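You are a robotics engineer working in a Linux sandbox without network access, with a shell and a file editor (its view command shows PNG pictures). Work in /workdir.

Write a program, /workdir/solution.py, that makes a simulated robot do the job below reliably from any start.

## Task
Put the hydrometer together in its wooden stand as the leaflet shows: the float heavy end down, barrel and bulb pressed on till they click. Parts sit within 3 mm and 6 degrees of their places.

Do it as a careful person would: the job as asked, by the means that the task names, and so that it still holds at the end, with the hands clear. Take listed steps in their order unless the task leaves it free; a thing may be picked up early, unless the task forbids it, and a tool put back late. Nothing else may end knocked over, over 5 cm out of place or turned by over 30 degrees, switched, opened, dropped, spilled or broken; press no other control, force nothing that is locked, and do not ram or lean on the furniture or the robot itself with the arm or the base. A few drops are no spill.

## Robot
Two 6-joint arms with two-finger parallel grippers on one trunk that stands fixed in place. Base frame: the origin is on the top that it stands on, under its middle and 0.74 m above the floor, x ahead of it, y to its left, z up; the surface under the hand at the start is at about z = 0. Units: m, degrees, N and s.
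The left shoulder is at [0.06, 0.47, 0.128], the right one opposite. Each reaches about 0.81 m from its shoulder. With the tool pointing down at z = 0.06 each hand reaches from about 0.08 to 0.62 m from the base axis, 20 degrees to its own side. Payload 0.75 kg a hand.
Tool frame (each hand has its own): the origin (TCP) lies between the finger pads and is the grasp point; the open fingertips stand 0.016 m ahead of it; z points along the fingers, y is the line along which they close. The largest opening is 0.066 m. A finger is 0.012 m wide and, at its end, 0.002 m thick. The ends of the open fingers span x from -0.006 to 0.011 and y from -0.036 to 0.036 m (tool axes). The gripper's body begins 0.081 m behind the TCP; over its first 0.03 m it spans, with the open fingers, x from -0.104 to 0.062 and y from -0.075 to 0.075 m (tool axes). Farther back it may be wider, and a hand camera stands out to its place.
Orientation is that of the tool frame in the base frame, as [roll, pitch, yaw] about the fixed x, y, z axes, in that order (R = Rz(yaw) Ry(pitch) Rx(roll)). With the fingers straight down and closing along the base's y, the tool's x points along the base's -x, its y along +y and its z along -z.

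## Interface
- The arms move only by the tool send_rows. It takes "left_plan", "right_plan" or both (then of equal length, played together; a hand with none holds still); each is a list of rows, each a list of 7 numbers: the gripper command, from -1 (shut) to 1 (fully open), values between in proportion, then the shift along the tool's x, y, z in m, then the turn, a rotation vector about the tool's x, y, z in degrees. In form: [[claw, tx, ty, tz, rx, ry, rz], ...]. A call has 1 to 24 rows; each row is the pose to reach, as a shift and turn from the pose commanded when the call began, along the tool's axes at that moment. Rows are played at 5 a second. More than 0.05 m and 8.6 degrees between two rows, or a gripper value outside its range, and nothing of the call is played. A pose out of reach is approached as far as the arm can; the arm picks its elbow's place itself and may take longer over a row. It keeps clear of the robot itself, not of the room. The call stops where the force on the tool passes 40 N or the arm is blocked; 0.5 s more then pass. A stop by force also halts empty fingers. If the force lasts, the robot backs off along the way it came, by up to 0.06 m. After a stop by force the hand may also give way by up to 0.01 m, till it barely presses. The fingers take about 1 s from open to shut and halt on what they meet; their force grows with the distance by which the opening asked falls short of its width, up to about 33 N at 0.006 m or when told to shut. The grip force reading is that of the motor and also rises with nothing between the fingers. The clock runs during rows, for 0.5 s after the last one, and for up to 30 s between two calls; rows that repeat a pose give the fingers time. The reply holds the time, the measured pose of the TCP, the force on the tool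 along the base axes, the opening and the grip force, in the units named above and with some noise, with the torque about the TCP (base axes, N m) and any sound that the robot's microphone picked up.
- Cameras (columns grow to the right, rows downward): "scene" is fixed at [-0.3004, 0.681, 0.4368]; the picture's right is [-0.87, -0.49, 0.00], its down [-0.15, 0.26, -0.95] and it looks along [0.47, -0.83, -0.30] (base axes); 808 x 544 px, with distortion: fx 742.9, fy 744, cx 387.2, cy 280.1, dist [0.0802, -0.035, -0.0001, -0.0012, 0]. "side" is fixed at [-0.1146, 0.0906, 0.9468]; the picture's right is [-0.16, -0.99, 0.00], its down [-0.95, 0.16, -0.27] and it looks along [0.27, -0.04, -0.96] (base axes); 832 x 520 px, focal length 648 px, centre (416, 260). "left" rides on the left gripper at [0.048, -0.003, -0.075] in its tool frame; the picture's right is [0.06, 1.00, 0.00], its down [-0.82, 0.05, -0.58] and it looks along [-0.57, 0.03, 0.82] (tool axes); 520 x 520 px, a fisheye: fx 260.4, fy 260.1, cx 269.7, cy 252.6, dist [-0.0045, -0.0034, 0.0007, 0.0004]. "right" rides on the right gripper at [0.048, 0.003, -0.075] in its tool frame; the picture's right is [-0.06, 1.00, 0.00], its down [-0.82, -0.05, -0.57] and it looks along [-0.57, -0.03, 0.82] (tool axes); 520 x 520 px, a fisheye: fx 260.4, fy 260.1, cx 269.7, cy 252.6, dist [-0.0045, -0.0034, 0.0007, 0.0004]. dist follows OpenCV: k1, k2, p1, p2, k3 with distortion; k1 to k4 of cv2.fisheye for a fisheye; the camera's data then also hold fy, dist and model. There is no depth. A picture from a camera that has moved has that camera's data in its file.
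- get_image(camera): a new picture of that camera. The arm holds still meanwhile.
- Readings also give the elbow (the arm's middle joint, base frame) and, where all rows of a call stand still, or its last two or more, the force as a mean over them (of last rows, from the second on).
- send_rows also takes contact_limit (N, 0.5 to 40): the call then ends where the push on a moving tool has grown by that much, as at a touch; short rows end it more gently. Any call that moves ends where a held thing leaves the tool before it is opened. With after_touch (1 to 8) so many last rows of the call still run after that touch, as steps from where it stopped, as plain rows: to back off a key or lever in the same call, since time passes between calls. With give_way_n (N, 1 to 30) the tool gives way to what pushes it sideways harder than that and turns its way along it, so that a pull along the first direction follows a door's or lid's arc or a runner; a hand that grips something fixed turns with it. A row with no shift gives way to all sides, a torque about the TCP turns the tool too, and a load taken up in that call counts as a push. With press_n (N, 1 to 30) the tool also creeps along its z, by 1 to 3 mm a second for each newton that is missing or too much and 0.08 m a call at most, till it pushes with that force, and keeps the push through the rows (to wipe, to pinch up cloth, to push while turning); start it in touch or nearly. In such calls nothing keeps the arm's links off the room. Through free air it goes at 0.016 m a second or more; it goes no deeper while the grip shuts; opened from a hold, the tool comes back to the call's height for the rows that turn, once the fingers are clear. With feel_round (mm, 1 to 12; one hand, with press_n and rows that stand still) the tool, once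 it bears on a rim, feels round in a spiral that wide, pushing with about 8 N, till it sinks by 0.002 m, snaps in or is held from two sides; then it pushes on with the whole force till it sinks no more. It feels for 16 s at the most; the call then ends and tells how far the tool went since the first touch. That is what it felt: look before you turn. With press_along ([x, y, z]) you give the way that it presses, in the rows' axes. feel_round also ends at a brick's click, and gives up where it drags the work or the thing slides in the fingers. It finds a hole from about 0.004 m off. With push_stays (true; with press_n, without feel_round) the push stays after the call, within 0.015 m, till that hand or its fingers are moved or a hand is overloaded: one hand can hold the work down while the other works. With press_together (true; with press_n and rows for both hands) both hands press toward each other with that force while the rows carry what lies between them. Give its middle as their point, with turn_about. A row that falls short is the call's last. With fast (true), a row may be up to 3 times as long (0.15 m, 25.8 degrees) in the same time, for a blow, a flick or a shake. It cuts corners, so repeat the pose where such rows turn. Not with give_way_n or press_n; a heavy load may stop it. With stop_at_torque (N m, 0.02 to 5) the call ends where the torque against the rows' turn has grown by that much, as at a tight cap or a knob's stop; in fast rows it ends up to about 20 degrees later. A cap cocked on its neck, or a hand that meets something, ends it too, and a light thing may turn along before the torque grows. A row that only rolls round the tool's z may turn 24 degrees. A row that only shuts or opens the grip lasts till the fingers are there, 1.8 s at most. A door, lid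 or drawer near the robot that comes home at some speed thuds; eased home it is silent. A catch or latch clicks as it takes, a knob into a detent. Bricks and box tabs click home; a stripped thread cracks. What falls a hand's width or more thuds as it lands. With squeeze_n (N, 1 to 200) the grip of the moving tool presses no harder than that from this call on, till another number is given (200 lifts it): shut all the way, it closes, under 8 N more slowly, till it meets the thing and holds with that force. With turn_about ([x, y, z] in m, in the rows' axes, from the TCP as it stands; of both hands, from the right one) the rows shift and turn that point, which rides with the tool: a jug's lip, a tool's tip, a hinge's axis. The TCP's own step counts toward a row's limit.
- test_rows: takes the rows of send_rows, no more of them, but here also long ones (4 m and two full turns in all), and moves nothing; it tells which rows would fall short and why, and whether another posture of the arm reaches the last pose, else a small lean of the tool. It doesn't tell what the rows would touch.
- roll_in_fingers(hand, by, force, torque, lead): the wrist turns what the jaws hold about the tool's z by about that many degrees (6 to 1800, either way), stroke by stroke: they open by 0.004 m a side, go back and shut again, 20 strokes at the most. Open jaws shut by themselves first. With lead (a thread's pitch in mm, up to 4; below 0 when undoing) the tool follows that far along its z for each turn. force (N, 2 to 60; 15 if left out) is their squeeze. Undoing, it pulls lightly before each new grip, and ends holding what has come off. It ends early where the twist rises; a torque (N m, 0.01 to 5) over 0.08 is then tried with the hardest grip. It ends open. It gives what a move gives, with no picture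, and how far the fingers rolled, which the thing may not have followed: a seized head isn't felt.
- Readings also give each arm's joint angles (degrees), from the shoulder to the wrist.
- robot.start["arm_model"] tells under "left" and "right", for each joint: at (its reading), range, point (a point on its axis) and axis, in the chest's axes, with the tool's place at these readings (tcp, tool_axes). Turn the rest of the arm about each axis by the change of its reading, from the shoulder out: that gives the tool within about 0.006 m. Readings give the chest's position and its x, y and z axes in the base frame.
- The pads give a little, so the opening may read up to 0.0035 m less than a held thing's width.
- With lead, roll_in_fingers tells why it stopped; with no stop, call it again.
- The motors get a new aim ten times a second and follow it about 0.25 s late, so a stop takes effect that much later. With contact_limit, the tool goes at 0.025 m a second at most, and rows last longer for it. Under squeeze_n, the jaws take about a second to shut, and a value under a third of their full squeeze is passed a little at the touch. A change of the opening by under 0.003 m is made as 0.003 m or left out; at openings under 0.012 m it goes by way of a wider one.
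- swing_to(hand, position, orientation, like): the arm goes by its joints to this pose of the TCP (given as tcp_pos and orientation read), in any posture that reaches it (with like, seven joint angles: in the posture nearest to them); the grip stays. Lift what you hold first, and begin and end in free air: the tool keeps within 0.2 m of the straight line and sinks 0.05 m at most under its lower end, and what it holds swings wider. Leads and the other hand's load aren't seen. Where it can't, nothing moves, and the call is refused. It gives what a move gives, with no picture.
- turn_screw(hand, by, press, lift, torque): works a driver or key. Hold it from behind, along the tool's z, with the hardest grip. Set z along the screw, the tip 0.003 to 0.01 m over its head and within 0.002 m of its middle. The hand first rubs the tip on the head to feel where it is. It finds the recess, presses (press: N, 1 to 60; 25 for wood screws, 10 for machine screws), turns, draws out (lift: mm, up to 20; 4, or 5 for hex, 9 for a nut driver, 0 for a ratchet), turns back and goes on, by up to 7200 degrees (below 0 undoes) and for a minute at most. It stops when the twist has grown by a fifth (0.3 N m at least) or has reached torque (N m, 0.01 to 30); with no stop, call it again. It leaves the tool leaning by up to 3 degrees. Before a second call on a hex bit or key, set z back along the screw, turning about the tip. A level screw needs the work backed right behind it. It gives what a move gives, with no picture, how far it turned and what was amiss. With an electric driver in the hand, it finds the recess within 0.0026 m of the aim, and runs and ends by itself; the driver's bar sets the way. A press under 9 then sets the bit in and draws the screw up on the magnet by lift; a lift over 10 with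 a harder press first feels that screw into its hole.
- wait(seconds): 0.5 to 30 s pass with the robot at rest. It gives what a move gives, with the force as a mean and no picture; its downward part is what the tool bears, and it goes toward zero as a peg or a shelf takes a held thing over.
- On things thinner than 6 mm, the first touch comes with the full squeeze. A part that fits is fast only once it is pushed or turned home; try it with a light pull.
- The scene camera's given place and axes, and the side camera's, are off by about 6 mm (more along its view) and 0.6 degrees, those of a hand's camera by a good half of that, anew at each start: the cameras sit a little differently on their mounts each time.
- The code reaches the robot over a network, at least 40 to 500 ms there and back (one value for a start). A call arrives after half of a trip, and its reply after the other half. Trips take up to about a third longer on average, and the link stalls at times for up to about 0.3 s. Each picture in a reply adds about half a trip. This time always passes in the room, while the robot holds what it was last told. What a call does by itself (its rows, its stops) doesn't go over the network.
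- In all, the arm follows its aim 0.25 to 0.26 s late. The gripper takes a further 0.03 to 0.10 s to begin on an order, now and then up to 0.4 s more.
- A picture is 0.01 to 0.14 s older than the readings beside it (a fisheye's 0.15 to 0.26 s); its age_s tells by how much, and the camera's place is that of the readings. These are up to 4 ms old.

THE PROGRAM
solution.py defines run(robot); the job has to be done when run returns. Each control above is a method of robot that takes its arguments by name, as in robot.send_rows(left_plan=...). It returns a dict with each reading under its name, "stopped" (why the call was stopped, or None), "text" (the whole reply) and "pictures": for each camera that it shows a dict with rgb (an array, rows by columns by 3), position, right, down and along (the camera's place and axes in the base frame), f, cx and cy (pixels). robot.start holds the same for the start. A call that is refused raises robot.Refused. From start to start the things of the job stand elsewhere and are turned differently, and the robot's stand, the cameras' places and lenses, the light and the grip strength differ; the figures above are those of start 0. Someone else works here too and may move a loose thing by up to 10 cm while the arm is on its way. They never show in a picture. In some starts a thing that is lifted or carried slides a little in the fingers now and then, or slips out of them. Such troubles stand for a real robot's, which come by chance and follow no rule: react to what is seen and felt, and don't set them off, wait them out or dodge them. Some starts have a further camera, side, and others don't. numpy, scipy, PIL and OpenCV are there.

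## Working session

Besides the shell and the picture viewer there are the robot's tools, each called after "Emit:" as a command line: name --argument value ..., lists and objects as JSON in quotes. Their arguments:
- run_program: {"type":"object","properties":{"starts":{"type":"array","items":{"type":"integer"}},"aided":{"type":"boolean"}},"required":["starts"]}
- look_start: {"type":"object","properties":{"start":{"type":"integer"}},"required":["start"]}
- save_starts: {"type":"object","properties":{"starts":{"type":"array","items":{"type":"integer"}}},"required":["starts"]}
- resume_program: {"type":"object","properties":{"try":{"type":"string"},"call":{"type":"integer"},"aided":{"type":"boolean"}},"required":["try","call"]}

Start 0 reads:
time: 0.0
left_tcp_pos: [0.3472, 0.0611, 0.225]
left_orientation: [179.2, -0.5, 179.8]
left_contact_force: [-0.2, -0.5, 0.3]
left_ft_torque: [0.0, -0.01, 0.0]
left_width: 0.066
left_finger_force: 0.1
left_joint angles: [54.9, 33.0, 0.0, 42.1, 0.0, 105.9, 54.6]
left_elbow: [0.1819, 0.2959, 0.347]
right_tcp_pos: [0.3095, -0.1697, 0.2612]
right_orientation: [-179.3, -0.5, -179.8]
right_contact_force: [-0.2, 0.2, 0.1]
right_ft_torque: [0.01, -0.02, 0.02]
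right_width: 0.066
right_finger_force: 0.0
right_joint angles: [50.3, 7.2, 0.0, 74.6, 0.0, 99.1, 50.0]
right_elbow: [0.122, -0.3959, 0.418]
chest position: [-0.0001, 0.0, 0.1279]
chest axes: [[1.0, 0.0004, 0.0], [-0.0004, 1.0, 0.0], [0.0, 0.0, 1.0]]
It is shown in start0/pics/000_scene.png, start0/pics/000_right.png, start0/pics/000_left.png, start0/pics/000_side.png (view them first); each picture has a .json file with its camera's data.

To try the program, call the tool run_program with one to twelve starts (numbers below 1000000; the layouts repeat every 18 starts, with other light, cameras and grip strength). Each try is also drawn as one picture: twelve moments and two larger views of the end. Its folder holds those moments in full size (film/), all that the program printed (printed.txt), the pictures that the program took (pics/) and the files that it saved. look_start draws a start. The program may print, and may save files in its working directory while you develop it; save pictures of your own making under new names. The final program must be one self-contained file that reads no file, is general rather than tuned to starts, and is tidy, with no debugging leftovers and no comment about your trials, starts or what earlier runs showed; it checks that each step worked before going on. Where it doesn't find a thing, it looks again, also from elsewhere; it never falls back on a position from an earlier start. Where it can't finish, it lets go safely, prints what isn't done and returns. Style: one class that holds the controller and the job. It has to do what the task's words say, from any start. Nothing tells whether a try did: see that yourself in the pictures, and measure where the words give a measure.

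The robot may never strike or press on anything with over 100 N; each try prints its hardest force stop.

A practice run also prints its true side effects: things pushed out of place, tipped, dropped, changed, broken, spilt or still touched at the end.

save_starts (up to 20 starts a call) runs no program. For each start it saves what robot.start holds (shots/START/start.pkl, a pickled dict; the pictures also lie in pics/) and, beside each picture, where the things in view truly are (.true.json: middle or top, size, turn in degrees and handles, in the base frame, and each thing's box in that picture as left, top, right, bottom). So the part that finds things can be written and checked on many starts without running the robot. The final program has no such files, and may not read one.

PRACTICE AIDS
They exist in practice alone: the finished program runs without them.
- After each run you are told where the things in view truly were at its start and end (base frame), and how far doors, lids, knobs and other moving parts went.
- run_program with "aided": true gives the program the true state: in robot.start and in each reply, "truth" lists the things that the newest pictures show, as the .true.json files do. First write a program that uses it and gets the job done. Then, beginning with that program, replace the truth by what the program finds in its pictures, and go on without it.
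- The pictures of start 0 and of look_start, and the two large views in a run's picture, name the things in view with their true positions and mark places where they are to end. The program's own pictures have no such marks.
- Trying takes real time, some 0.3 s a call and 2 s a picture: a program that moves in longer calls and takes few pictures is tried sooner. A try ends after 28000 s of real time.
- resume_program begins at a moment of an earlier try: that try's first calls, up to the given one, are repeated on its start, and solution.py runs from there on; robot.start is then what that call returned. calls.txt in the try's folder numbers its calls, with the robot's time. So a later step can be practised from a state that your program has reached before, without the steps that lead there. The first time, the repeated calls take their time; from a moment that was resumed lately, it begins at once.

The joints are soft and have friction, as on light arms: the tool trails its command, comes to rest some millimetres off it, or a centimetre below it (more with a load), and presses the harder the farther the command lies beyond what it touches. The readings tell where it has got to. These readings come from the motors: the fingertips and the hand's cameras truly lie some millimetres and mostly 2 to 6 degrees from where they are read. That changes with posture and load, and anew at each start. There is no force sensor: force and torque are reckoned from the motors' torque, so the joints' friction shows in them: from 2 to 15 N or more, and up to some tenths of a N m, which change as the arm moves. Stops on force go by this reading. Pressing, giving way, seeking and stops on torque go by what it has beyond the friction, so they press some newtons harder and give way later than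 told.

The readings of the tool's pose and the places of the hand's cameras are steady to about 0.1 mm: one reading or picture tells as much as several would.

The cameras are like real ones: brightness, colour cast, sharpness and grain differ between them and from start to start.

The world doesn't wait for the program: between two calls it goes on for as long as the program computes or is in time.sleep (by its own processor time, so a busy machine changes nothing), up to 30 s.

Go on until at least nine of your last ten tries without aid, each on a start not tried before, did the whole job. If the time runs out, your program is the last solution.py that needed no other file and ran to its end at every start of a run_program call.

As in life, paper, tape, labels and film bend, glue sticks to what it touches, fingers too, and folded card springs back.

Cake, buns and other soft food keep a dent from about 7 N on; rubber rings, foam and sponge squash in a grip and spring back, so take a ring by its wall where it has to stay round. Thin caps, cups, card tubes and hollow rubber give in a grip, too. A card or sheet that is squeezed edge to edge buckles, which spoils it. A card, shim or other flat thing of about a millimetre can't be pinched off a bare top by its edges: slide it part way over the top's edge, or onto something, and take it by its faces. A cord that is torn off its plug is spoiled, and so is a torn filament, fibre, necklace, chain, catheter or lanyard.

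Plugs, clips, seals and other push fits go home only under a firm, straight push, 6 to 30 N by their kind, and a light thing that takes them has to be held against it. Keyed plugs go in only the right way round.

```bash
cd /workdir; ls -laR . | head -50; cat start0/pics/*.json; nproc; free -g; python3 --version
```

```text
.:
total 16
drwxr-xr-x  4 agent agent 4096 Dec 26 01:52 .
drwxr-xr-x 22 root  root  4096 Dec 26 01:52 ..
drwxr-xr-x  2 agent agent 4096 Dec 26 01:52 pics
drwxr-xr-x  3 agent agent 4096 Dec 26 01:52 start0

./pics:
total 8
drwxr-xr-x 2 agent agent 4096 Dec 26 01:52 .
drwxr-xr-x 4 agent agent 4096 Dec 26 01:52 ..

./start0:
total 12
drwxr-xr-x 3 agent agent 4096 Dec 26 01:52 .
drwxr-xr-x 4 agent agent 4096 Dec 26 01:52 ..
drwxr-xr-x 2 agent agent 4096 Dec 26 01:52 pics

./start0/pics:
total 1848
drwxr-xr-x 2 agent agent   4096 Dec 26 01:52 .
drwxr-xr-x 3 agent agent   4096 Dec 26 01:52 ..
-rw-r--r-- 1 agent agent    273 Jan  1  1970 000_left.json
-rw-r--r-- 1 agent agent 409210 Jan  1  1970 000_left.png
-rw-r--r-- 1 agent agent    277 Jan  1  1970 000_right.json
-rw-r--r-- 1 agent agent 339292 Jan  1  1970 000_right.png
-rw-r--r-- 1 agent agent    277 Jan  1  1970 000_scene.json
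-rw-r--r-- 1 agent agent 526706 Jan  1  1970 000_scene.png
-rw-r--r-- 1 agent agent    200 Jan  1  1970 000_side.json
-rw-r--r-- 1 agent agent 588118 Jan  1  1970 000_side.png
{"position": [0.2995, 0.0573, 0.3001], "right": [-0.0553, 0.9984, 0.0131], "down": [0.822, 0.038, 0.5682], "along": [0.5668, 0.0422, -0.8228], "f": 260.4, "cx": 269.7, "cy": 252.6, "fy": 260.1, "dist": [-0.0045, -0.0034, 0.0007, 0.0004], "model": "fisheye", "age_s": 0.214}{"position": [0.2617, -0.1653, 0.3368], "right": [0.0561, 0.9983, -0.0136], "down": [0.8223, -0.0385, 0.5678], "along": [0.5664, -0.043, -0.8231], "f": 260.4, "cx": 269.7, "cy": 252.6, "fy": 260.1, "dist": [-0.0045, -0.0034, 0.0007, 0.0004], "model": "fisheye", "age_s": 0.205}{"position": [-0.3004, 0.681, 0.4368], "right": [-0.8716, -0.4902, 0.0], "down": [-0.1454, 0.2586, -0.955], "along": [0.4681, -0.8324, -0.2967], "f": 742.9, "cx": 387.2, "cy": 280.1, "fy": 744.0, "dist": [0.0802, -0.035, -0.0001, -0.0012, 0], "model": "radial", "age_s": 0.033}{"position": [-0.1146, 0.0906, 0.9468], "right": [-0.1634, -0.9866, 0.0], "down": [-0.9486, 0.1572, -0.2745], "along": [0.2708, -0.0449, -0.9616], "f": 648.2, "cx": 416.0, "cy": 260.0, "age_s": 0.015}2
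               total        used        free      shared  buff/cache   available
Mem:               3           0           3           0           0           3
Swap:              0           0           0
Python 3.13.15
```

View /workdir/start0/pics/000_scene.png

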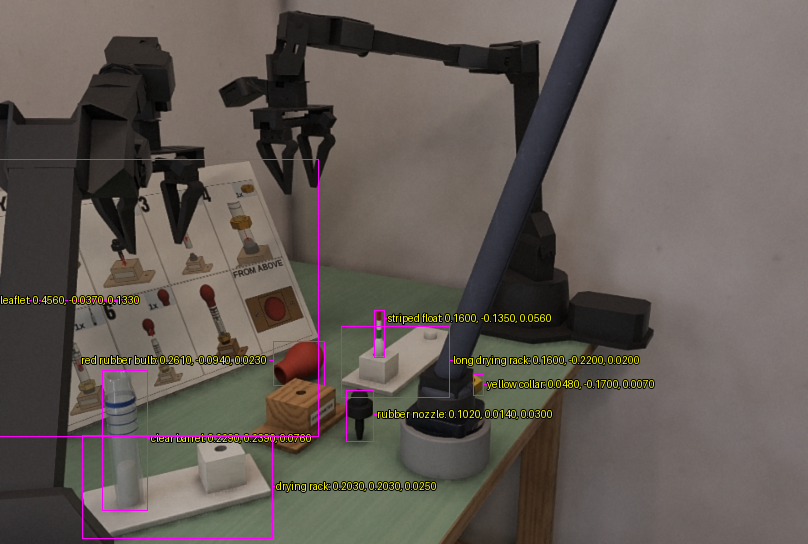

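View /workdir/start0/pics/000_side.png

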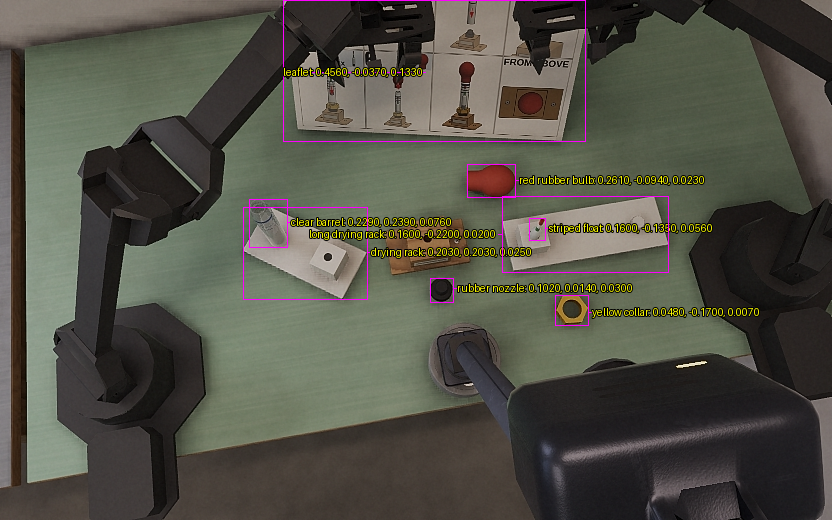

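View /workdir/start0/pics/000_left.png

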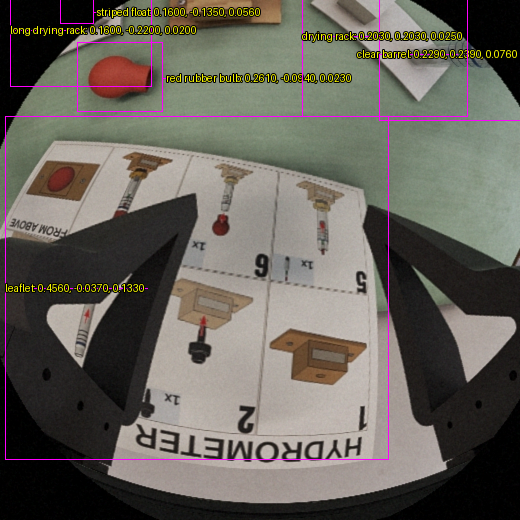

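View /workdir/start0/pics/000_right.png

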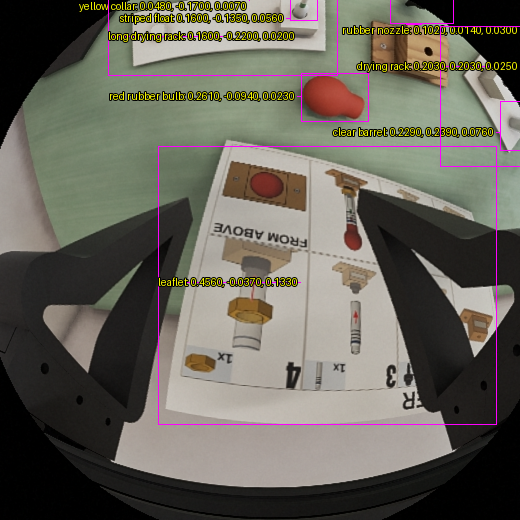

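Emit:
save_starts --starts '[0,1,2,3,4,5,6,7,8,9,10,11,12,13,14,15,16,17]'

```text
shots/0: start.pkl, pics/000_scene.true.json, pics/000_right.true.json, pics/000_left.true.json, pics/000_side.true.json
shots/1: start.pkl, pics/000_scene.true.json, pics/000_right.true.json, pics/000_left.true.json, pics/000_side.true.json
shots/2: start.pkl, pics/000_scene.true.json, pics/000_right.true.json, pics/000_left.true.json, pics/000_side.true.json
shots/3: start.pkl, pics/000_scene.true.json, pics/000_right.true.json, pics/000_left.true.json, pics/000_side.true.json
shots/4: start.pkl, pics/000_scene.true.json, pics/000_right.true.json, pics/000_left.true.json, pics/000_side.true.json
shots/5: start.pkl, pics/000_scene.true.json, pics/000_right.true.json, pics/000_left.true.json, pics/000_side.true.json
shots/6: start.pkl, pics/000_scene.true.json, pics/000_right.true.json, pics/000_left.true.json, pics/000_side.true.json
shots/7: start.pkl, pics/000_scene.true.json, pics/000_right.true.json, pics/000_left.true.json, pics/000_side.true.json
shots/8: start.pkl, pics/000_scene.true.json, pics/000_right.true.json, pics/000_left.true.json, pics/000_side.true.json
shots/9: start.pkl, pics/000_scene.true.json, pics/000_right.true.json, pics/000_left.true.json, pics/000_side.true.json
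shots/10: start.pkl, pics/000_scene.true.json, pics/000_right.true.json, pics/000_left.true.json, pics/000_side.true.json
shots/11: start.pkl, pics/000_scene.true.json, pics/000_right.true.json, pics/000_left.true.json, pics/000_side.true.json
shots/12: start.pkl, pics/000_scene.true.json, pics/000_right.true.json, pics/000_left.true.json, pics/000_side.true.json
shots/13: start.pkl, pics/000_scene.true.json, pics/000_right.true.json, pics/000_left.true.json, pics/000_side.true.json
shots/14: start.pkl, pics/000_scene.true.json, pics/000_right.true.json, pics/000_left.true.json, pics/000_side.true.json
shots/15: start.pkl, pics/000_scene.true.json, pics/000_right.true.json, pics/000_left.true.json, pics/000_side.true.json
shots/16: start.pkl, pics/000_scene.true.json, pics/000_right.true.json, pics/000_left.true.json, pics/000_side.true.json
shots/17: start.pkl, pics/000_scene.true.json, pics/000_right.true.json, pics/000_left.true.json, pics/000_side.true.json
```

```bash
cd /workdir; ls -R shots/0; cat shots/0/pics/000_side.true.json; echo; python3 -c "
import pickle
d=pickle.load(open('shots/0/start.pkl','rb'))
for k,v in d.items():
    if k=='pictures':
        for c,p in v.items(): print(c,{a:(b if a!='rgb' else b.shape) for a,b in p.items()})
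    else: print(k,repr(v))
"; pip list 2>/dev/null
```

```text
shots/0:
pics
start.pkl

shots/0/pics:
000_left.json
000_left.png
000_left.true.json
000_right.json
000_right.png
000_right.true.json
000_scene.json
000_scene.png
000_scene.true.json
000_side.json
000_side.png
000_side.true.json
{"time_s": 0.0, "things": [{"name": "rubber nozzle", "centre": [0.102, 0.014, 0.03], "size": [0.032, 0.032, 0.059], "yaw": 128.0, "tilt": 0, "foot_top_z": [0.0, 0.059], "box": [430, 278, 453, 302]}, {"name": "yellow collar", "centre": [0.048, -0.17, 0.007], "size": [0.042, 0.042, 0.014], "yaw": 114.0, "tilt": 0, "foot_top_z": [0.0, 0.014], "box": [555, 295, 588, 325]}, {"name": "striped float", "centre": [0.16, -0.135, 0.056], "size": [0.014, 0.014, 0.095], "yaw": -90.0, "tilt": 0, "foot_top_z": [0.008, 0.103], "box": [529, 218, 545, 240]}, {"name": "clear barrel", "centre": [0.229, 0.239, 0.076], "size": [0.027, 0.027, 0.135], "yaw": -126.0, "tilt": 0, "foot_top_z": [0.008, 0.143], "box": [249, 199, 287, 247]}, {"name": "red rubber bulb", "centre": [0.261, -0.094, 0.023], "size": [0.05, 0.05, 0.072], "yaw": 74.0, "tilt": 78, "foot_top_z": [-0.009, 0.055], "box": [467, 164, 515, 197]}, {"name": "leaflet", "centre": [0.456, -0.037, 0.133], "size": [0.42, 0.193, 0.265], "yaw": -103.0, "tilt": 0, "foot_top_z": [0.0, 0.265], "box": [283, 0, 585, 141]}, {"name": "drying rack", "centre": [0.203, 0.203, 0.025], "size": [0.17, 0.08, 0.05], "yaw": -126.0, "tilt": 0, "foot_top_z": [0.0, 0.05], "box": [243, 207, 367, 299]}, {"name": "long drying rack", "centre": [0.16, -0.22, 0.02], "size": [0.24, 0.08, 0.04], "yaw": -90.0, "tilt": 0, "foot_top_z": [0.0, 0.04], "box": [502, 196, 668, 272]}]}
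stopped None
text 'time: 0.0\nleft_tcp_pos: [0.3472, 0.0611, 0.225]\nleft_orientation: [179.2, -0.5, 179.8]\nleft_contact_force: [-0.2, -0.5, 0.3]\nleft_ft_torque: [0.0, -0.01, 0.0]\nleft_width: 0.066\nleft_finger_force: 0.1\nleft_joint angles: [54.9, 33.0, 0.0, 42.1, 0.0, 105.9, 54.6]\nleft_elbow: [0.1819, 0.2959, 0.347]\nright_tcp_pos: [0.3095, -0.1697, 0.2612]\nright_orientation: [-179.3, -0.5, -179.8]\nright_contact_force: [-0.2, 0.2, 0.1]\nright_ft_torque: [0.01, -0.02, 0.02]\nright_width: 0.066\nright_finger_force: 0.0\nright_joint angles: [50.3, 7.2, 0.0, 74.6, 0.0, 99.1, 50.0]\nright_elbow: [0.122, -0.3959, 0.418]\nchest position: [-0.0001, 0.0, 0.1279]\nchest axes: [[1.0, 0.0004, 0.0], [-0.0004, 1.0, 0.0], [0.0, 0.0, 1.0]]'
time 0.0
left_tcp_pos [0.3472, 0.0611, 0.225]
left_orientation [179.2, -0.5, 179.8]
left_contact_force [-0.2, -0.5, 0.3]
left_ft_torque [0.0, -0.01, 0.0]
left_width 0.066
left_finger_force 0.1
left_joint angles [54.9, 33.0, 0.0, 42.1, 0.0, 105.9, 54.6]
left_elbow [0.1819, 0.2959, 0.347]
right_tcp_pos [0.3095, -0.1697, 0.2612]
right_orientation [-179.3, -0.5, -179.8]
right_contact_force [-0.2, 0.2, 0.1]
right_ft_torque [0.01, -0.02, 0.02]
right_width 0.066
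right_finger_force 0.0
right_joint angles [50.3, 7.2, 0.0, 74.6, 0.0, 99.1, 50.0]
right_elbow [0.122, -0.3959, 0.418]
chest position [-0.0001, 0.0, 0.1279]
chest axes [[1.0, 0.0004, 0.0], [-0.0004, 1.0, 0.0], [0.0, 0.0, 1.0]]
scene {'position': array([-0.3004,  0.681 ,  0.4368]), 'right': array([-0.8716, -0.4902,  0.    ]), 'down': array([-0.1454,  0.2586, -0.955 ]), 'along': array([ 0.4681, -0.8324, -0.2967]), 'f': 742.9, 'cx': 387.2, 'cy': 280.1, 'fy': 744.0, 'dist': array([ 0.0802, -0.035 , -0.0001, -0.0012,  0.    ]), 'model': 'radial', 'age_s': 0.033, 'rgb': (544, 808, 3)}
right {'position': array([ 0.2617, -0.1653,  0.3368]), 'right': array([ 0.0561,  0.9983, -0.0136]), 'down': array([ 0.8223, -0.0385,  0.5678]), 'along': array([ 0.5664, -0.043 , -0.8231]), 'f': 260.4, 'cx': 269.7, 'cy': 252.6, 'fy': 260.1, 'dist': array([-0.0045, -0.0034,  0.0007,  0.0004]), 'model': 'fisheye', 'age_s': 0.205, 'rgb': (520, 520, 3)}
left {'position': array([0.2995, 0.0573, 0.3001]), 'right': array([-0.0553,  0.9984,  0.0131]), 'down': array([0.822 , 0.038 , 0.5682]), 'along': array([ 0.5668,  0.0422, -0.8228]), 'f': 260.4, 'cx': 269.7, 'cy': 252.6, 'fy': 260.1, 'dist': array([-0.0045, -0.0034,  0.0007,  0.0004]), 'model': 'fisheye', 'age_s': 0.214, 'rgb': (520, 520, 3)}
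side {'position': array([-0.1146,  0.0906,  0.9468]), 'right': array([-0.1634, -0.9866,  0.    ]), 'down': array([-0.9486,  0.1572, -0.2745]), 'along': array([ 0.2708, -0.0449, -0.9616]), 'f': 648.2, 'cx': 416.0, 'cy': 260.0, 'age_s': 0.015, 'rgb': (520, 832, 3)}
arm_model {'left': {'at': [54.91, 32.96, 0.0, 42.1, 0.0, 105.88, 54.63], 'range': [[-175.0, 175.0], [-104.0, 70.0], [0.0, 0.0], [2.0, 178.0], [-175.0, 175.0], [-105.0, 126.0], [-175.0, 175.0]], 'point': [[0.06, 0.47, -0.048], [0.06, 0.47, 0.0], [0.06, 0.47, 0.0], [0.1826, 0.2955, 0.2193], [0.2936, 0.1374, 0.2709], [0.3492, 0.0584, 0.2966], [0.3482, 0.0598, 0.1919]], 'axis': [[0.0, 0.0, -1.0], [0.8183, 0.5749, 0.0], [0.0, 0.0, 0.0], [0.8183, 0.5749, 0.0], [-0.5554, 0.7906, -0.2577], [0.8183, 0.5749, 0.0], [0.0095, -0.0135, 0.9999]], 'slides': [False, False, False, False, False, False, False], 'tcp': [0.3474, 0.0611, 0.0969], 'tool_axes': [[-1.0, 0.0041, 0.0087], [0.0042, 0.9999, 0.0135], [-0.0087, 0.0135, -0.9999]]}, 'right': {'at': [50.3, 7.19, 0.0, 74.61, -0.01, 99.1, 50.03], 'range': [[-175.0, 175.0], [-104.0, 70.0], [0.0, 0.0], [2.0, 178.0], [-175.0, 175.0], [-105.0, 126.0], [-175.0, 175.0]], 'point': [[0.06, -0.47, -0.048], [0.06, -0.47, 0.0], [0.06, -0.47, 0.0], [0.1217, -0.3956, 0.2902], [0.2482, -0.2433, 0.3187], [0.3114, -0.1672, 0.333], [0.3104, -0.1684, 0.2283]], 'axis': [[0.0, 0.0, 1.0], [-0.7695, 0.6387, 0.0], [0.0, 0.0, 0.0], [-0.7695, 0.6387, 0.0], [0.6322, 0.7616, 0.1426], [-0.7694, 0.6387, -0.0002], [-0.0099, -0.0122, -0.9999]], 'slides': [False, False, False, False, False, False, False], 'tcp': [0.3095, -0.1696, 0.1333], 'tool_axes': [[-1.0, -0.0039, 0.0091], [-0.004, 0.9999, -0.0122], [-0.0091, -0.0122, -0.9999]]}}
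```

```bash
cd /workdir; python3 -c "
import cv2,scipy,numpy,PIL
print(cv2.__version__,scipy.__version__,numpy.__version__,PIL.__version__)
"; python3 -c "import torch" ; python3 -c "import sklearn"; python3 -c "import matplotlib"; python3 -c "import numba"; which gcc g++ cc; python3 - <<'E'
import json,glob,pickle
for s in range(18):
    th={}
    for f in glob.glob(f'shots/{s}/pics/*.true.json'):
        for t in json.load(open(f))['things']: th[t['name']]=t
    d=pickle.load(open(f'shots/{s}/start.pkl','rb'))
    print('---',s,list(d['pictures']),d['left_tcp_pos'],d['right_tcp_pos'],d['chest position'])
    for n in sorted(th):
        t=th[n]; print('  ',n,t['centre'],t['size'],t['yaw'],t['tilt'],t['foot_top_z'])
E
```

```text
4.12.0 1.16.1 2.3.5 12.3.0
--- 0 ['scene', 'right', 'left', 'side'] [0.3472, 0.0611, 0.225] [0.3095, -0.1697, 0.2612] [-0.0001, 0.0, 0.1279]
   clear barrel [0.229, 0.239, 0.076] [0.027, 0.027, 0.135] -126.0 0 [0.008, 0.143]
   drying rack [0.203, 0.203, 0.025] [0.17, 0.08, 0.05] -126.0 0 [0.0, 0.05]
   leaflet [0.456, -0.037, 0.133] [0.42, 0.193, 0.265] -103.0 0 [0.0, 0.265]
   long drying rack [0.16, -0.22, 0.02] [0.24, 0.08, 0.04] -90.0 0 [0.0, 0.04]
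   red rubber bulb [0.261, -0.094, 0.023] [0.05, 0.05, 0.072] 74.0 78 [-0.009, 0.055]
   rubber nozzle [0.102, 0.014, 0.03] [0.032, 0.032, 0.059] 128.0 0 [0.0, 0.059]
   striped float [0.16, -0.135, 0.056] [0.014, 0.014, 0.095] -90.0 0 [0.008, 0.103]
   yellow collar [0.048, -0.17, 0.007] [0.042, 0.042, 0.014] 114.0 0 [0.0, 0.014]
--- 1 ['scene', 'right', 'left', 'side'] [0.3455, 0.0716, 0.2529] [0.3161, -0.1566, 0.2261] [-0.0001, 0.0001, 0.1279]
   clear barrel [0.186, 0.289, 0.076] [0.027, 0.027, 0.135] -88.0 0 [0.008, 0.143]
   drying rack [0.187, 0.244, 0.025] [0.17, 0.08, 0.05] -88.0 0 [0.0, 0.05]
   leaflet [0.468, -0.068, 0.133] [0.42, 0.193, 0.265] -87.0 0 [0.0, 0.265]
   long drying rack [0.16, -0.22, 0.02] [0.24, 0.08, 0.04] -90.0 0 [0.0, 0.04]
   red rubber bulb [0.042, -0.167, 0.023] [0.05, 0.05, 0.072] -165.0 78 [-0.018, 0.064]
   rubber nozzle [0.25, -0.071, 0.03] [0.032, 0.032, 0.059] -109.0 0 [0.0, 0.059]
   striped float [0.16, -0.135, 0.056] [0.014, 0.014, 0.095] -90.0 0 [0.008, 0.103]
   yellow collar [0.152, -0.044, 0.013] [0.042, 0.042, 0.014] 2.0 16 [-0.002, 0.027]
--- 2 ['scene', 'right', 'left', 'side'] [0.3228, 0.1417, 0.2255] [0.3448, -0.0758, 0.2249] [0.0001, 0.0, 0.128]
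   clear barrel [0.037, -0.259, 0.076] [0.027, 0.027, 0.135] 101.0 0 [0.008, 0.143]
   drying rack [0.028, -0.215, 0.025] [0.17, 0.08, 0.05] 101.0 0 [0.0, 0.05]
   long drying rack [0.075, 0.231, 0.02] [0.24, 0.08, 0.04] 122.0 0 [0.0, 0.04]
   red rubber bulb [0.273, 0.152, 0.023] [0.05, 0.05, 0.072] 13.0 78 [-0.009, 0.055]
   rubber nozzle [0.217, 0.019, 0.03] [0.032, 0.032, 0.059] 17.0 0 [0.0, 0.059]
   striped float [0.119, 0.158, 0.056] [0.014, 0.014, 0.095] 122.0 0 [0.008, 0.103]
   yellow collar [0.115, 0.038, 0.015] [0.042, 0.042, 0.014] -49.0 0 [0.008, 0.022]
--- 3 ['scene', 'right', 'left', 'side'] [0.3094, 0.1703, 0.2664] [0.3209, -0.1461, 0.2257] [0.0001, 0.0001, 0.128]
   clear barrel [0.189, -0.225, 0.076] [0.027, 0.027, 0.135] 121.0 0 [0.008, 0.143]
   drying rack [0.166, -0.186, 0.025] [0.17, 0.08, 0.05] 121.0 0 [0.0, 0.05]
   long drying rack [0.198, 0.219, 0.02] [0.24, 0.08, 0.04] 70.0 0 [0.0, 0.04]
   red rubber bulb [0.041, 0.13, 0.023] [0.05, 0.05, 0.072] 11.0 78 [-0.009, 0.055]
   rubber nozzle [0.251, -0.324, 0.03] [0.032, 0.032, 0.059] -127.0 0 [0.0, 0.059]
   striped float [0.169, 0.139, 0.056] [0.014, 0.014, 0.095] 70.0 0 [0.008, 0.103]
   yellow collar [0.219, 0.345, 0.013] [0.042, 0.042, 0.014] -135.0 18 [-0.002, 0.029]
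--- 4 ['scene', 'right', 'left', 'side'] [0.2881, 0.0143, 0.2247] [0.3319, -0.254, 0.2549] [0.0001, -0.0001, 0.128]
   clear barrel [0.13, 0.236, 0.076] [0.027, 0.027, 0.135] -107.0 0 [0.008, 0.143]
   drying rack [0.117, 0.193, 0.025] [0.17, 0.08, 0.05] -107.0 0 [0.0, 0.05]
   leaflet [0.485, 0.054, 0.133] [0.42, 0.193, 0.265] -90.0 0 [0.0, 0.265]
   long drying rack [0.223, -0.217, 0.02] [0.24, 0.08, 0.04] -96.0 0 [0.0, 0.04]
   red rubber bulb [0.045, -0.118, 0.023] [0.05, 0.05, 0.072] 155.0 78 [-0.018, 0.064]
   rubber nozzle [0.152, 0.068, 0.038] [0.032, 0.032, 0.059] -90.0 0 [0.008, 0.067]
   striped float [0.232, -0.132, 0.056] [0.014, 0.014, 0.095] -96.0 0 [0.008, 0.103]
   yellow collar [0.093, -0.289, 0.007] [0.042, 0.042, 0.014] -43.0 0 [0.0, 0.014]
--- 5 ['scene', 'right', 'left', 'side'] [0.2876, 0.0209, 0.2582] [0.3538, -0.221, 0.2268] [-0.0001, -0.0001, 0.1279]
   clear barrel [0.041, 0.287, 0.076] [0.027, 0.027, 0.135] -60.0 0 [0.008, 0.143]
   drying rack [0.063, 0.248, 0.025] [0.17, 0.08, 0.05] -60.0 0 [0.0, 0.05]
   leaflet [0.489, -0.06, 0.133] [0.42, 0.193, 0.265] -83.0 0 [0.0, 0.265]
   long drying rack [0.228, -0.263, 0.02] [0.24, 0.08, 0.04] -62.0 0 [0.0, 0.04]
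   red rubber bulb [0.318, -0.125, 0.023] [0.05, 0.05, 0.072] 136.0 78 [-0.018, 0.064]
   rubber nozzle [0.098, 0.117, 0.03] [0.032, 0.032, 0.059] 85.0 0 [0.0, 0.059]
   striped float [0.187, -0.188, 0.056] [0.014, 0.014, 0.095] -62.0 0 [0.008, 0.103]
   yellow collar [0.068, -0.188, 0.007] [0.042, 0.042, 0.014] 35.0 0 [0.0, 0.014]
--- 6 ['scene', 'right', 'left', 'side'] [0.2873, 0.0303, 0.2616] [0.2807, -0.3104, 0.3418] [-0.0, 0.0, 0.128]
   clear barrel [0.085, 0.261, 0.076] [0.027, 0.027, 0.135] -90.0 0 [0.008, 0.143]
   drying rack [0.085, 0.216, 0.025] [0.17, 0.08, 0.05] -90.0 0 [0.0, 0.05]
   leaflet [0.426, -0.051, 0.133] [0.42, 0.193, 0.265] -100.0 0 [0.0, 0.265]
   long drying rack [0.194, -0.306, 0.02] [0.24, 0.08, 0.04] -75.0 0 [0.0, 0.04]
   red rubber bulb [0.062, -0.234, 0.023] [0.05, 0.05, 0.072] 111.0 78 [-0.018, 0.064]
   rubber nozzle [0.221, 0.086, 0.03] [0.032, 0.032, 0.059] 79.0 0 [0.0, 0.059]
   striped float [0.172, -0.224, 0.056] [0.014, 0.014, 0.095] -75.0 0 [0.008, 0.103]
   yellow collar [0.035, -0.123, 0.007] [0.042, 0.042, 0.014] 165.0 0 [0.0, 0.014]
--- 7 ['scene', 'right', 'left', 'side'] [0.361, 0.2089, 0.226] [0.3435, -0.0798, 0.2248] [0.0002, 0.0001, 0.128]
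   clear barrel [0.07, -0.275, 0.076] [0.027, 0.027, 0.135] 108.0 0 [0.008, 0.143]
   drying rack [0.056, -0.232, 0.025] [0.17, 0.08, 0.05] 108.0 0 [0.0, 0.05]
   long drying rack [0.038, 0.186, 0.02] [0.24, 0.08, 0.04] 100.0 0 [0.0, 0.04]
   red rubber bulb [0.222, 0.307, 0.023] [0.05, 0.05, 0.072] 58.0 78 [-0.018, 0.064]
   rubber nozzle [0.217, 0.096, 0.03] [0.032, 0.032, 0.059] 165.0 0 [0.0, 0.059]
   striped float [0.054, 0.103, 0.056] [0.014, 0.014, 0.095] 100.0 0 [0.008, 0.103]
   yellow collar [0.173, -0.067, 0.011] [0.042, 0.042, 0.014] -23.0 12 [-0.001, 0.024]
--- 8 ['scene', 'right', 'left', 'side'] [0.326, 0.3287, 0.3055] [0.2882, -0.0134, 0.224] [0.0002, 0.0001, 0.1281]
   clear barrel [0.013, -0.252, 0.076] [0.027, 0.027, 0.135] 70.0 0 [0.008, 0.143]
   drying rack [0.028, -0.21, 0.025] [0.17, 0.08, 0.05] 70.0 0 [0.0, 0.05]
   long drying rack [0.14, 0.22, 0.02] [0.24, 0.08, 0.04] 90.0 0 [0.0, 0.04]
   red rubber bulb [0.028, 0.249, 0.023] [0.05, 0.05, 0.072] -54.0 78 [-0.018, 0.064]
   rubber nozzle [0.203, -0.013, 0.03] [0.032, 0.032, 0.059] -77.0 0 [0.0, 0.059]
   striped float [0.14, 0.135, 0.056] [0.014, 0.014, 0.095] 90.0 0 [0.008, 0.103]
   yellow collar [0.284, 0.174, 0.007] [0.042, 0.042, 0.014] -35.0 0 [0.0, 0.014]
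--- 9 ['scene', 'right', 'left', 'side'] [0.3417, 0.086, 0.2252] [0.3239, -0.2647, 0.2889] [0.0001, 0.0001, 0.1278]
   clear barrel [0.146, 0.241, 0.076] [0.027, 0.027, 0.135] -115.0 0 [0.008, 0.143]
   drying rack [0.127, 0.2, 0.025] [0.17, 0.08, 0.05] -115.0 0 [0.0, 0.05]
   leaflet [0.445, 0.012, 0.133] [0.42, 0.193, 0.265] -100.0 0 [0.0, 0.265]
   long drying rack [0.116, -0.193, 0.02] [0.24, 0.08, 0.04] -98.0 0 [0.0, 0.04]
   red rubber bulb [0.232, -0.3, 0.023] [0.05, 0.05, 0.072] -174.0 78 [-0.009, 0.055]
   rubber nozzle [0.094, -0.006, 0.03] [0.032, 0.032, 0.059] 114.0 0 [0.0, 0.059]
   striped float [0.128, -0.109, 0.056] [0.014, 0.014, 0.095] -98.0 0 [0.008, 0.103]
   yellow collar [0.258, -0.086, 0.007] [0.042, 0.042, 0.014] 165.0 0 [0.0, 0.014]
--- 10 ['scene', 'right', 'left', 'side'] [0.2957, 0.194, 0.2692] [0.3347, -0.1112, 0.2252] [-0.0, 0.0001, 0.128]
   clear barrel [0.089, 0.207, 0.076] [0.027, 0.027, 0.135] -98.0 0 [0.008, 0.143]
   drying rack [0.083, 0.163, 0.025] [0.17, 0.08, 0.05] -98.0 0 [0.0, 0.05]
   leaflet [0.403, 0.047, 0.133] [0.42, 0.193, 0.265] -96.0 0 [0.0, 0.265]
   long drying rack [0.16, -0.22, 0.02] [0.24, 0.08, 0.04] -90.0 0 [0.0, 0.04]
   red rubber bulb [0.037, -0.125, 0.023] [0.05, 0.05, 0.072] -17.0 78 [-0.009, 0.055]
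   rubber nozzle [0.054, 0.311, 0.03] [0.032, 0.032, 0.059] 105.0 0 [0.0, 0.059]
   striped float [0.16, -0.135, 0.056] [0.014, 0.014, 0.095] -90.0 0 [0.008, 0.103]
   yellow collar [0.242, -0.167, 0.007] [0.042, 0.042, 0.014] -96.0 0 [0.0, 0.014]
--- 11 ['scene', 'right', 'left', 'side'] [0.3252, 0.1361, 0.2257] [0.3112, -0.1664, 0.2262] [-0.0002, 0.0001, 0.1278]
   clear barrel [0.117, 0.313, 0.076] [0.027, 0.027, 0.135] -72.0 0 [0.008, 0.143]
   drying rack [0.132, 0.27, 0.025] [0.17, 0.08, 0.05] -72.0 0 [0.0, 0.05]
   leaflet [0.458, -0.068, 0.133] [0.42, 0.193, 0.265] -98.0 0 [0.0, 0.265]
   long drying rack [0.16, -0.22, 0.02] [0.24, 0.08, 0.04] -90.0 0 [0.0, 0.04]
   red rubber bulb [0.032, -0.191, 0.023] [0.05, 0.05, 0.072] -67.0 78 [-0.009, 0.055]
   rubber nozzle [0.098, 0.093, 0.03] [0.032, 0.032, 0.059] 42.0 0 [0.0, 0.059]
   striped float [0.16, -0.135, 0.056] [0.014, 0.014, 0.095] -90.0 0 [0.008, 0.103]
   yellow collar [0.262, -0.138, 0.007] [0.042, 0.042, 0.014] -43.0 0 [0.0, 0.014]
--- 12 ['scene', 'right', 'left', 'side'] [0.328, 0.2589, 0.2568] [0.3487, -0.0537, 0.2243] [-0.0001, -0.0001, 0.128]
   clear barrel [0.278, 0.293, 0.076] [0.027, 0.027, 0.135] -86.0 0 [0.008, 0.143]
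   drying rack [0.282, 0.248, 0.025] [0.17, 0.08, 0.05] -86.0 0 [0.0, 0.05]
   leaflet [0.476, 0.082, 0.133] [0.42, 0.193, 0.265] -100.0 0 [0.0, 0.265]
   long drying rack [0.094, -0.233, 0.02] [0.24, 0.08, 0.04] -121.0 0 [0.0, 0.04]
   red rubber bulb [0.278, -0.17, 0.023] [0.05, 0.05, 0.072] 3.0 78 [-0.009, 0.055]
   rubber nozzle [0.037, 0.312, 0.03] [0.032, 0.032, 0.059] 84.0 0 [0.0, 0.059]
   striped float [0.137, -0.16, 0.056] [0.014, 0.014, 0.095] -121.0 0 [0.008, 0.103]
   yellow collar [0.189, -0.043, 0.015] [0.042, 0.042, 0.014] 82.0 23 [-0.001, 0.03]
--- 13 ['scene', 'right', 'left', 'side'] [0.336, 0.1061, 0.2253] [0.3158, -0.157, 0.2635] [0.0, 0.0001, 0.128]
   clear barrel [0.062, 0.277, 0.076] [0.027, 0.027, 0.135] -58.0 0 [0.008, 0.143]
   drying rack [0.086, 0.239, 0.025] [0.17, 0.08, 0.05] -58.0 0 [0.0, 0.05]
   leaflet [0.444, 0.143, 0.133] [0.42, 0.193, 0.265] -107.0 0 [0.0, 0.265]
   long drying rack [0.218, -0.236, 0.02] [0.24, 0.08, 0.04] -90.0 0 [0.0, 0.04]
   red rubber bulb [0.116, -0.174, 0.023] [0.05, 0.05, 0.072] -126.0 78 [-0.009, 0.055]
   rubber nozzle [0.205, 0.164, 0.03] [0.032, 0.032, 0.059] -171.0 0 [0.0, 0.059]
   striped float [0.218, -0.151, 0.056] [0.014, 0.014, 0.095] -90.0 0 [0.008, 0.103]
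   yellow collar [0.264, -0.206, 0.013] [0.042, 0.042, 0.014] -37.0 18 [-0.003, 0.029]
--- 14 ['scene', 'right', 'left', 'side'] [0.3464, 0.063, 0.2248] [0.3333, -0.252, 0.2611] [0.0001, -0.0001, 0.128]
   clear barrel [0.199, 0.314, 0.076] [0.027, 0.027, 0.135] -75.0 0 [0.008, 0.143]
   drying rack [0.21, 0.271, 0.025] [0.17, 0.08, 0.05] -75.0 0 [0.0, 0.05]
   leaflet [0.442, 0.051, 0.133] [0.42, 0.193, 0.265] -98.0 0 [0.0, 0.265]
   long drying rack [0.25, -0.258, 0.02] [0.24, 0.08, 0.04] -93.0 0 [0.0, 0.04]
   red rubber bulb [0.103, -0.096, 0.023] [0.05, 0.05, 0.072] -168.0 78 [-0.009, 0.055]
   rubber nozzle [0.092, 0.082, 0.03] [0.032, 0.032, 0.059] 123.0 0 [0.0, 0.059]
   striped float [0.254, -0.173, 0.056] [0.014, 0.014, 0.095] -93.0 0 [0.008, 0.103]
   yellow collar [0.142, -0.331, 0.007] [0.042, 0.042, 0.014] -76.0 0 [0.0, 0.014]
--- 15 ['scene', 'right', 'left', 'side'] [0.2878, 0.0158, 0.2248] [0.3309, -0.2552, 0.2717] [0.0001, -0.0001, 0.1278]
   clear barrel [0.184, 0.319, 0.076] [0.027, 0.027, 0.135] -121.0 0 [0.008, 0.143]
   drying rack [0.161, 0.28, 0.025] [0.17, 0.08, 0.05] -121.0 0 [0.0, 0.05]
   leaflet [0.441, -0.073, 0.133] [0.42, 0.193, 0.265] -101.0 0 [0.0, 0.265]
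   long drying rack [0.16, -0.22, 0.02] [0.24, 0.08, 0.04] -90.0 0 [0.0, 0.04]
   red rubber bulb [0.009, -0.22, 0.023] [0.05, 0.05, 0.072] 126.0 78 [-0.009, 0.055]
   rubber nozzle [0.061, -0.075, 0.03] [0.032, 0.032, 0.059] -43.0 0 [0.0, 0.059]
   striped float [0.16, -0.135, 0.056] [0.014, 0.014, 0.095] -90.0 0 [0.008, 0.103]
   yellow collar [0.254, -0.187, 0.007] [0.042, 0.042, 0.014] -48.0 0 [0.0, 0.014]
--- 16 ['scene', 'right', 'left', 'side'] [0.3955, 0.4705, 0.2032] [0.2724, -0.3174, 0.3547] [-0.0001, 0.0, 0.1279]
   clear barrel [0.207, 0.167, 0.076] [0.027, 0.027, 0.135] -91.0 0 [0.008, 0.143]
   drying rack [0.206, 0.122, 0.025] [0.17, 0.08, 0.05] -91.0 0 [0.0, 0.05]
   long drying rack [0.249, -0.317, 0.02] [0.24, 0.08, 0.04] -116.0 0 [0.0, 0.04]
   red rubber bulb [0.052, -0.189, 0.023] [0.05, 0.05, 0.072] 43.0 78 [-0.009, 0.055]
   rubber nozzle [0.12, 0.237, 0.03] [0.032, 0.032, 0.059] 112.0 0 [0.0, 0.059]
   striped float [0.287, -0.241, 0.056] [0.014, 0.014, 0.095] -116.0 0 [0.008, 0.103]
   yellow collar [0.277, -0.358, 0.014] [0.042, 0.042, 0.014] -124.0 21 [-0.001, 0.029]
--- 17 ['scene', 'right', 'left', 'side'] [0.2974, 0.192, 0.2858] [0.3364, -0.1062, 0.2256] [0.0, 0.0, 0.1282]
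   clear barrel [0.031, 0.274, 0.076] [0.027, 0.027, 0.135] -58.0 0 [0.008, 0.143]
   drying rack [0.055, 0.236, 0.025] [0.17, 0.08, 0.05] -58.0 0 [0.0, 0.05]
   leaflet [0.455, 0.089, 0.133] [0.42, 0.193, 0.265] -70.0 0 [0.0, 0.265]
   long drying rack [0.197, -0.248, 0.02] [0.24, 0.08, 0.04] -77.0 0 [0.0, 0.04]
   red rubber bulb [0.104, 0.002, 0.023] [0.05, 0.05, 0.072] 136.0 78 [-0.009, 0.055]
   rubber nozzle [0.225, 0.146, 0.03] [0.032, 0.032, 0.059] 129.0 0 [0.0, 0.059]
   striped float [0.178, -0.165, 0.056] [0.014, 0.014, 0.095] -77.0 0 [0.008, 0.103]
   yellow collar [-0.002, -0.168, 0.007] [0.042, 0.042, 0.014] 160.0 0 [0.0, 0.014]Traceback (most recent call last):
  File "<string>", line 1, in <module>
    import torch
ModuleNotFoundError: No module named 'torch'
Traceback (most recent call last):
  File "<string>", line 1, in <module>
    import sklearn
ModuleNotFoundError: No module named 'sklearn'
Traceback (most recent call last):
  File "<string>", line 1, in <module>
    import matplotlib
ModuleNotFoundError: No module named 'matplotlib'
Traceback (most recent call last):
  File "<string>", line 1, in <module>
    import numba
ModuleNotFoundError: No module named 'numba'
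which: no gcc in (/usr/local/sbin:/usr/local/bin:/usr/sbin:/usr/bin:/sbin:/bin)
which: no g++ in (/usr/local/sbin:/usr/local/bin:/usr/sbin:/usr/bin:/sbin:/bin)
which: no cc in (/usr/local/sbin:/usr/local/bin:/usr/sbin:/usr/bin:/sbin:/bin)
```

```bash
cd /workdir; mkdir -p v; python3 - <<'E'
import pickle,cv2,numpy as np
for cam in ['side','scene']:
  for g in range(3):
    ims=[]
    for s in range(6*g,6*g+6):
        d=pickle.load(open(f'shots/{s}/start.pkl','rb'))
        p=d['pictures'][cam]
        im=p['rgb'][:,:,::-1].copy()
        print(s,cam,im.shape,p['position'],p['along'],p['f'],p.get('dist'))
        im=cv2.resize(im,(832,520))
        cv2.putText(im,str(s),(10,30),0,1,(0,255,255),2)
        ims.append(im)
    cv2.imwrite(f'v/{cam}{g}.png',np.vstack([np.hstack(ims[i:i+2]) for i in (0,2,4)]))
E
```

```text
0 side (520, 832, 3) [-0.1146  0.0906  0.9468] [ 0.2708 -0.0449 -0.9616] 648.2 None
1 side (520, 832, 3) [0.0734 0.0933 1.0165] [ 0.057  -0.0102 -0.9983] 704.0 None
2 side (520, 832, 3) [ 0.3472 -0.0068  1.0213] [-0.1614 -0.0191 -0.9867] 616.6 None
3 side (520, 832, 3) [0.5747 0.1926 1.3855] [-0.2336 -0.1869 -0.9542] 657.1 None
4 side (520, 832, 3) [-0.0791 -0.0837  0.9984] [ 0.1794  0.0971 -0.979 ] 466.3 None
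5 side (520, 832, 3) [-0.0353 -0.2489  0.9957] [ 0.1935  0.2357 -0.9524] 492.8 None
6 side (520, 832, 3) [-0.1802 -0.0722  0.9966] [ 0.2493  0.0804 -0.9651] 654.5 None
7 side (520, 832, 3) [ 0.2867 -0.1986  0.9636] [-0.0901  0.2109 -0.9733] 522.8 None
8 side (520, 832, 3) [0.3305 0.1168 1.0125] [-0.1781 -0.097  -0.9792] 424.4 None
9 side (520, 832, 3) [-0.0512  0.1128  0.9946] [ 0.2077 -0.0798 -0.9749] 528.0 None
10 side (520, 832, 3) [-0.0944  0.0678  1.002 ] [ 0.22    0.0535 -0.974 ] 714.3 None
11 side (520, 832, 3) [-0.0648  0.0938  1.0116] [ 0.16    0.0225 -0.9869] 714.3 None
12 side (520, 832, 3) [-0.2814  0.2233  1.3397] [ 0.2727 -0.0802 -0.9588] 714.3 None
13 side (520, 832, 3) [-0.1603  0.2633  0.9919] [ 0.2883 -0.1264 -0.9492] 505.8 None
14 side (520, 832, 3) [-0.1423 -0.1918  0.9765] [ 0.3038  0.1388 -0.9426] 564.3 None
15 side (520, 832, 3) [ 0.0598 -0.0445  1.0286] [ 0.0903  0.1011 -0.9908] 605.8 None
16 side (520, 832, 3) [-0.0913 -0.2416  1.0686] [ 0.3172  0.1943 -0.9282] 561.6 None
17 side (520, 832, 3) [-0.0595 -0.2279  1.012 ] [ 0.1816  0.1888 -0.9651] 436.9 None
0 scene (544, 808, 3) [-0.3004  0.681   0.4368] [ 0.4681 -0.8324 -0.2967] 742.9 [ 0.0802 -0.035  -0.0001 -0.0012  0.    ]
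1 scene (544, 808, 3) [-0.4679  0.5547  0.4247] [ 0.7127 -0.6455 -0.2745] 742.9 [ 0.0802 -0.035  -0.0001 -0.0012  0.    ]
2 scene (544, 808, 3) [ 0.6008 -0.7519  0.3447] [-0.4783  0.8619 -0.1681] 742.9 [ 0.0802 -0.035  -0.0001 -0.0012  0.    ]
3 scene (544, 808, 3) [ 0.6864 -0.7022  0.4823] [-0.5342  0.73   -0.4262] 712.4 [ 0.0802 -0.035  -0.0001 -0.0012  0.    ]
4 scene (544, 808, 3) [-0.4239  0.5922  0.3066] [ 0.6436 -0.7526 -0.1392] 737.0 [ 0.0802 -0.035  -0.0001 -0.0012  0.    ]
5 scene (544, 808, 3) [-0.4428  0.6205  0.4795] [ 0.5517 -0.7463 -0.3724] 742.9 [ 0.0802 -0.035  -0.0001 -0.0012  0.    ]
6 scene (544, 808, 3) [-0.0346  1.101   0.637 ] [ 0.101  -0.9194 -0.3801] 742.9 [ 0.0802 -0.035  -0.0001 -0.0012  0.    ]
7 scene (544, 808, 3) [ 0.4838 -0.6971  0.3898] [-0.3594  0.8852 -0.2954] 742.9 [ 0.0802 -0.035  -0.0001 -0.0012  0.    ]
8 scene (544, 808, 3) [ 0.7286 -0.5897  0.4323] [-0.6072  0.7368 -0.2975] 712.2 [ 0.0802 -0.035  -0.0001 -0.0012  0.    ]
9 scene (544, 808, 3) [-0.3644  0.612   0.4435] [ 0.6036 -0.7316 -0.3169] 742.9 [ 0.0802 -0.035  -0.0001 -0.0012  0.    ]
10 scene (544, 808, 3) [-0.3431  0.7309  0.4825] [ 0.5139 -0.7618 -0.3944] 742.9 [ 0.0802 -0.035  -0.0001 -0.0012  0.    ]
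11 scene (544, 808, 3) [-0.4897 -0.4546  0.4811] [ 0.669   0.6209 -0.4085] 727.5 [ 0.0802 -0.035  -0.0001 -0.0012  0.    ]
12 scene (544, 808, 3) [-0.5979 -0.3965  0.3936] [ 0.7653  0.6008 -0.2312] 702.7 [ 0.0802 -0.035  -0.0001 -0.0012  0.    ]
13 scene (544, 808, 3) [0.2478 0.8958 0.3682] [-0.2094 -0.9333 -0.2918] 666.5 [ 0.0802 -0.035  -0.0001 -0.0012  0.    ]
14 scene (544, 808, 3) [-0.1294  0.7787  0.4122] [ 0.3172 -0.909  -0.2704] 742.9 [ 0.0802 -0.035  -0.0001 -0.0012  0.    ]
15 scene (544, 808, 3) [-0.3797  1.091   0.5367] [ 0.3818 -0.8837 -0.2707] 742.9 [ 0.0802 -0.035  -0.0001 -0.0012  0.    ]
16 scene (544, 808, 3) [-0.6241  0.9942  0.6079] [ 0.6514 -0.685  -0.3263] 742.9 [ 0.0802 -0.035  -0.0001 -0.0012  0.    ]
17 scene (544, 808, 3) [-0.3334  0.7432  0.4362] [ 0.4365 -0.8449 -0.3092] 742.9 [ 0.0802 -0.035  -0.0001 -0.0012  0.    ]
```

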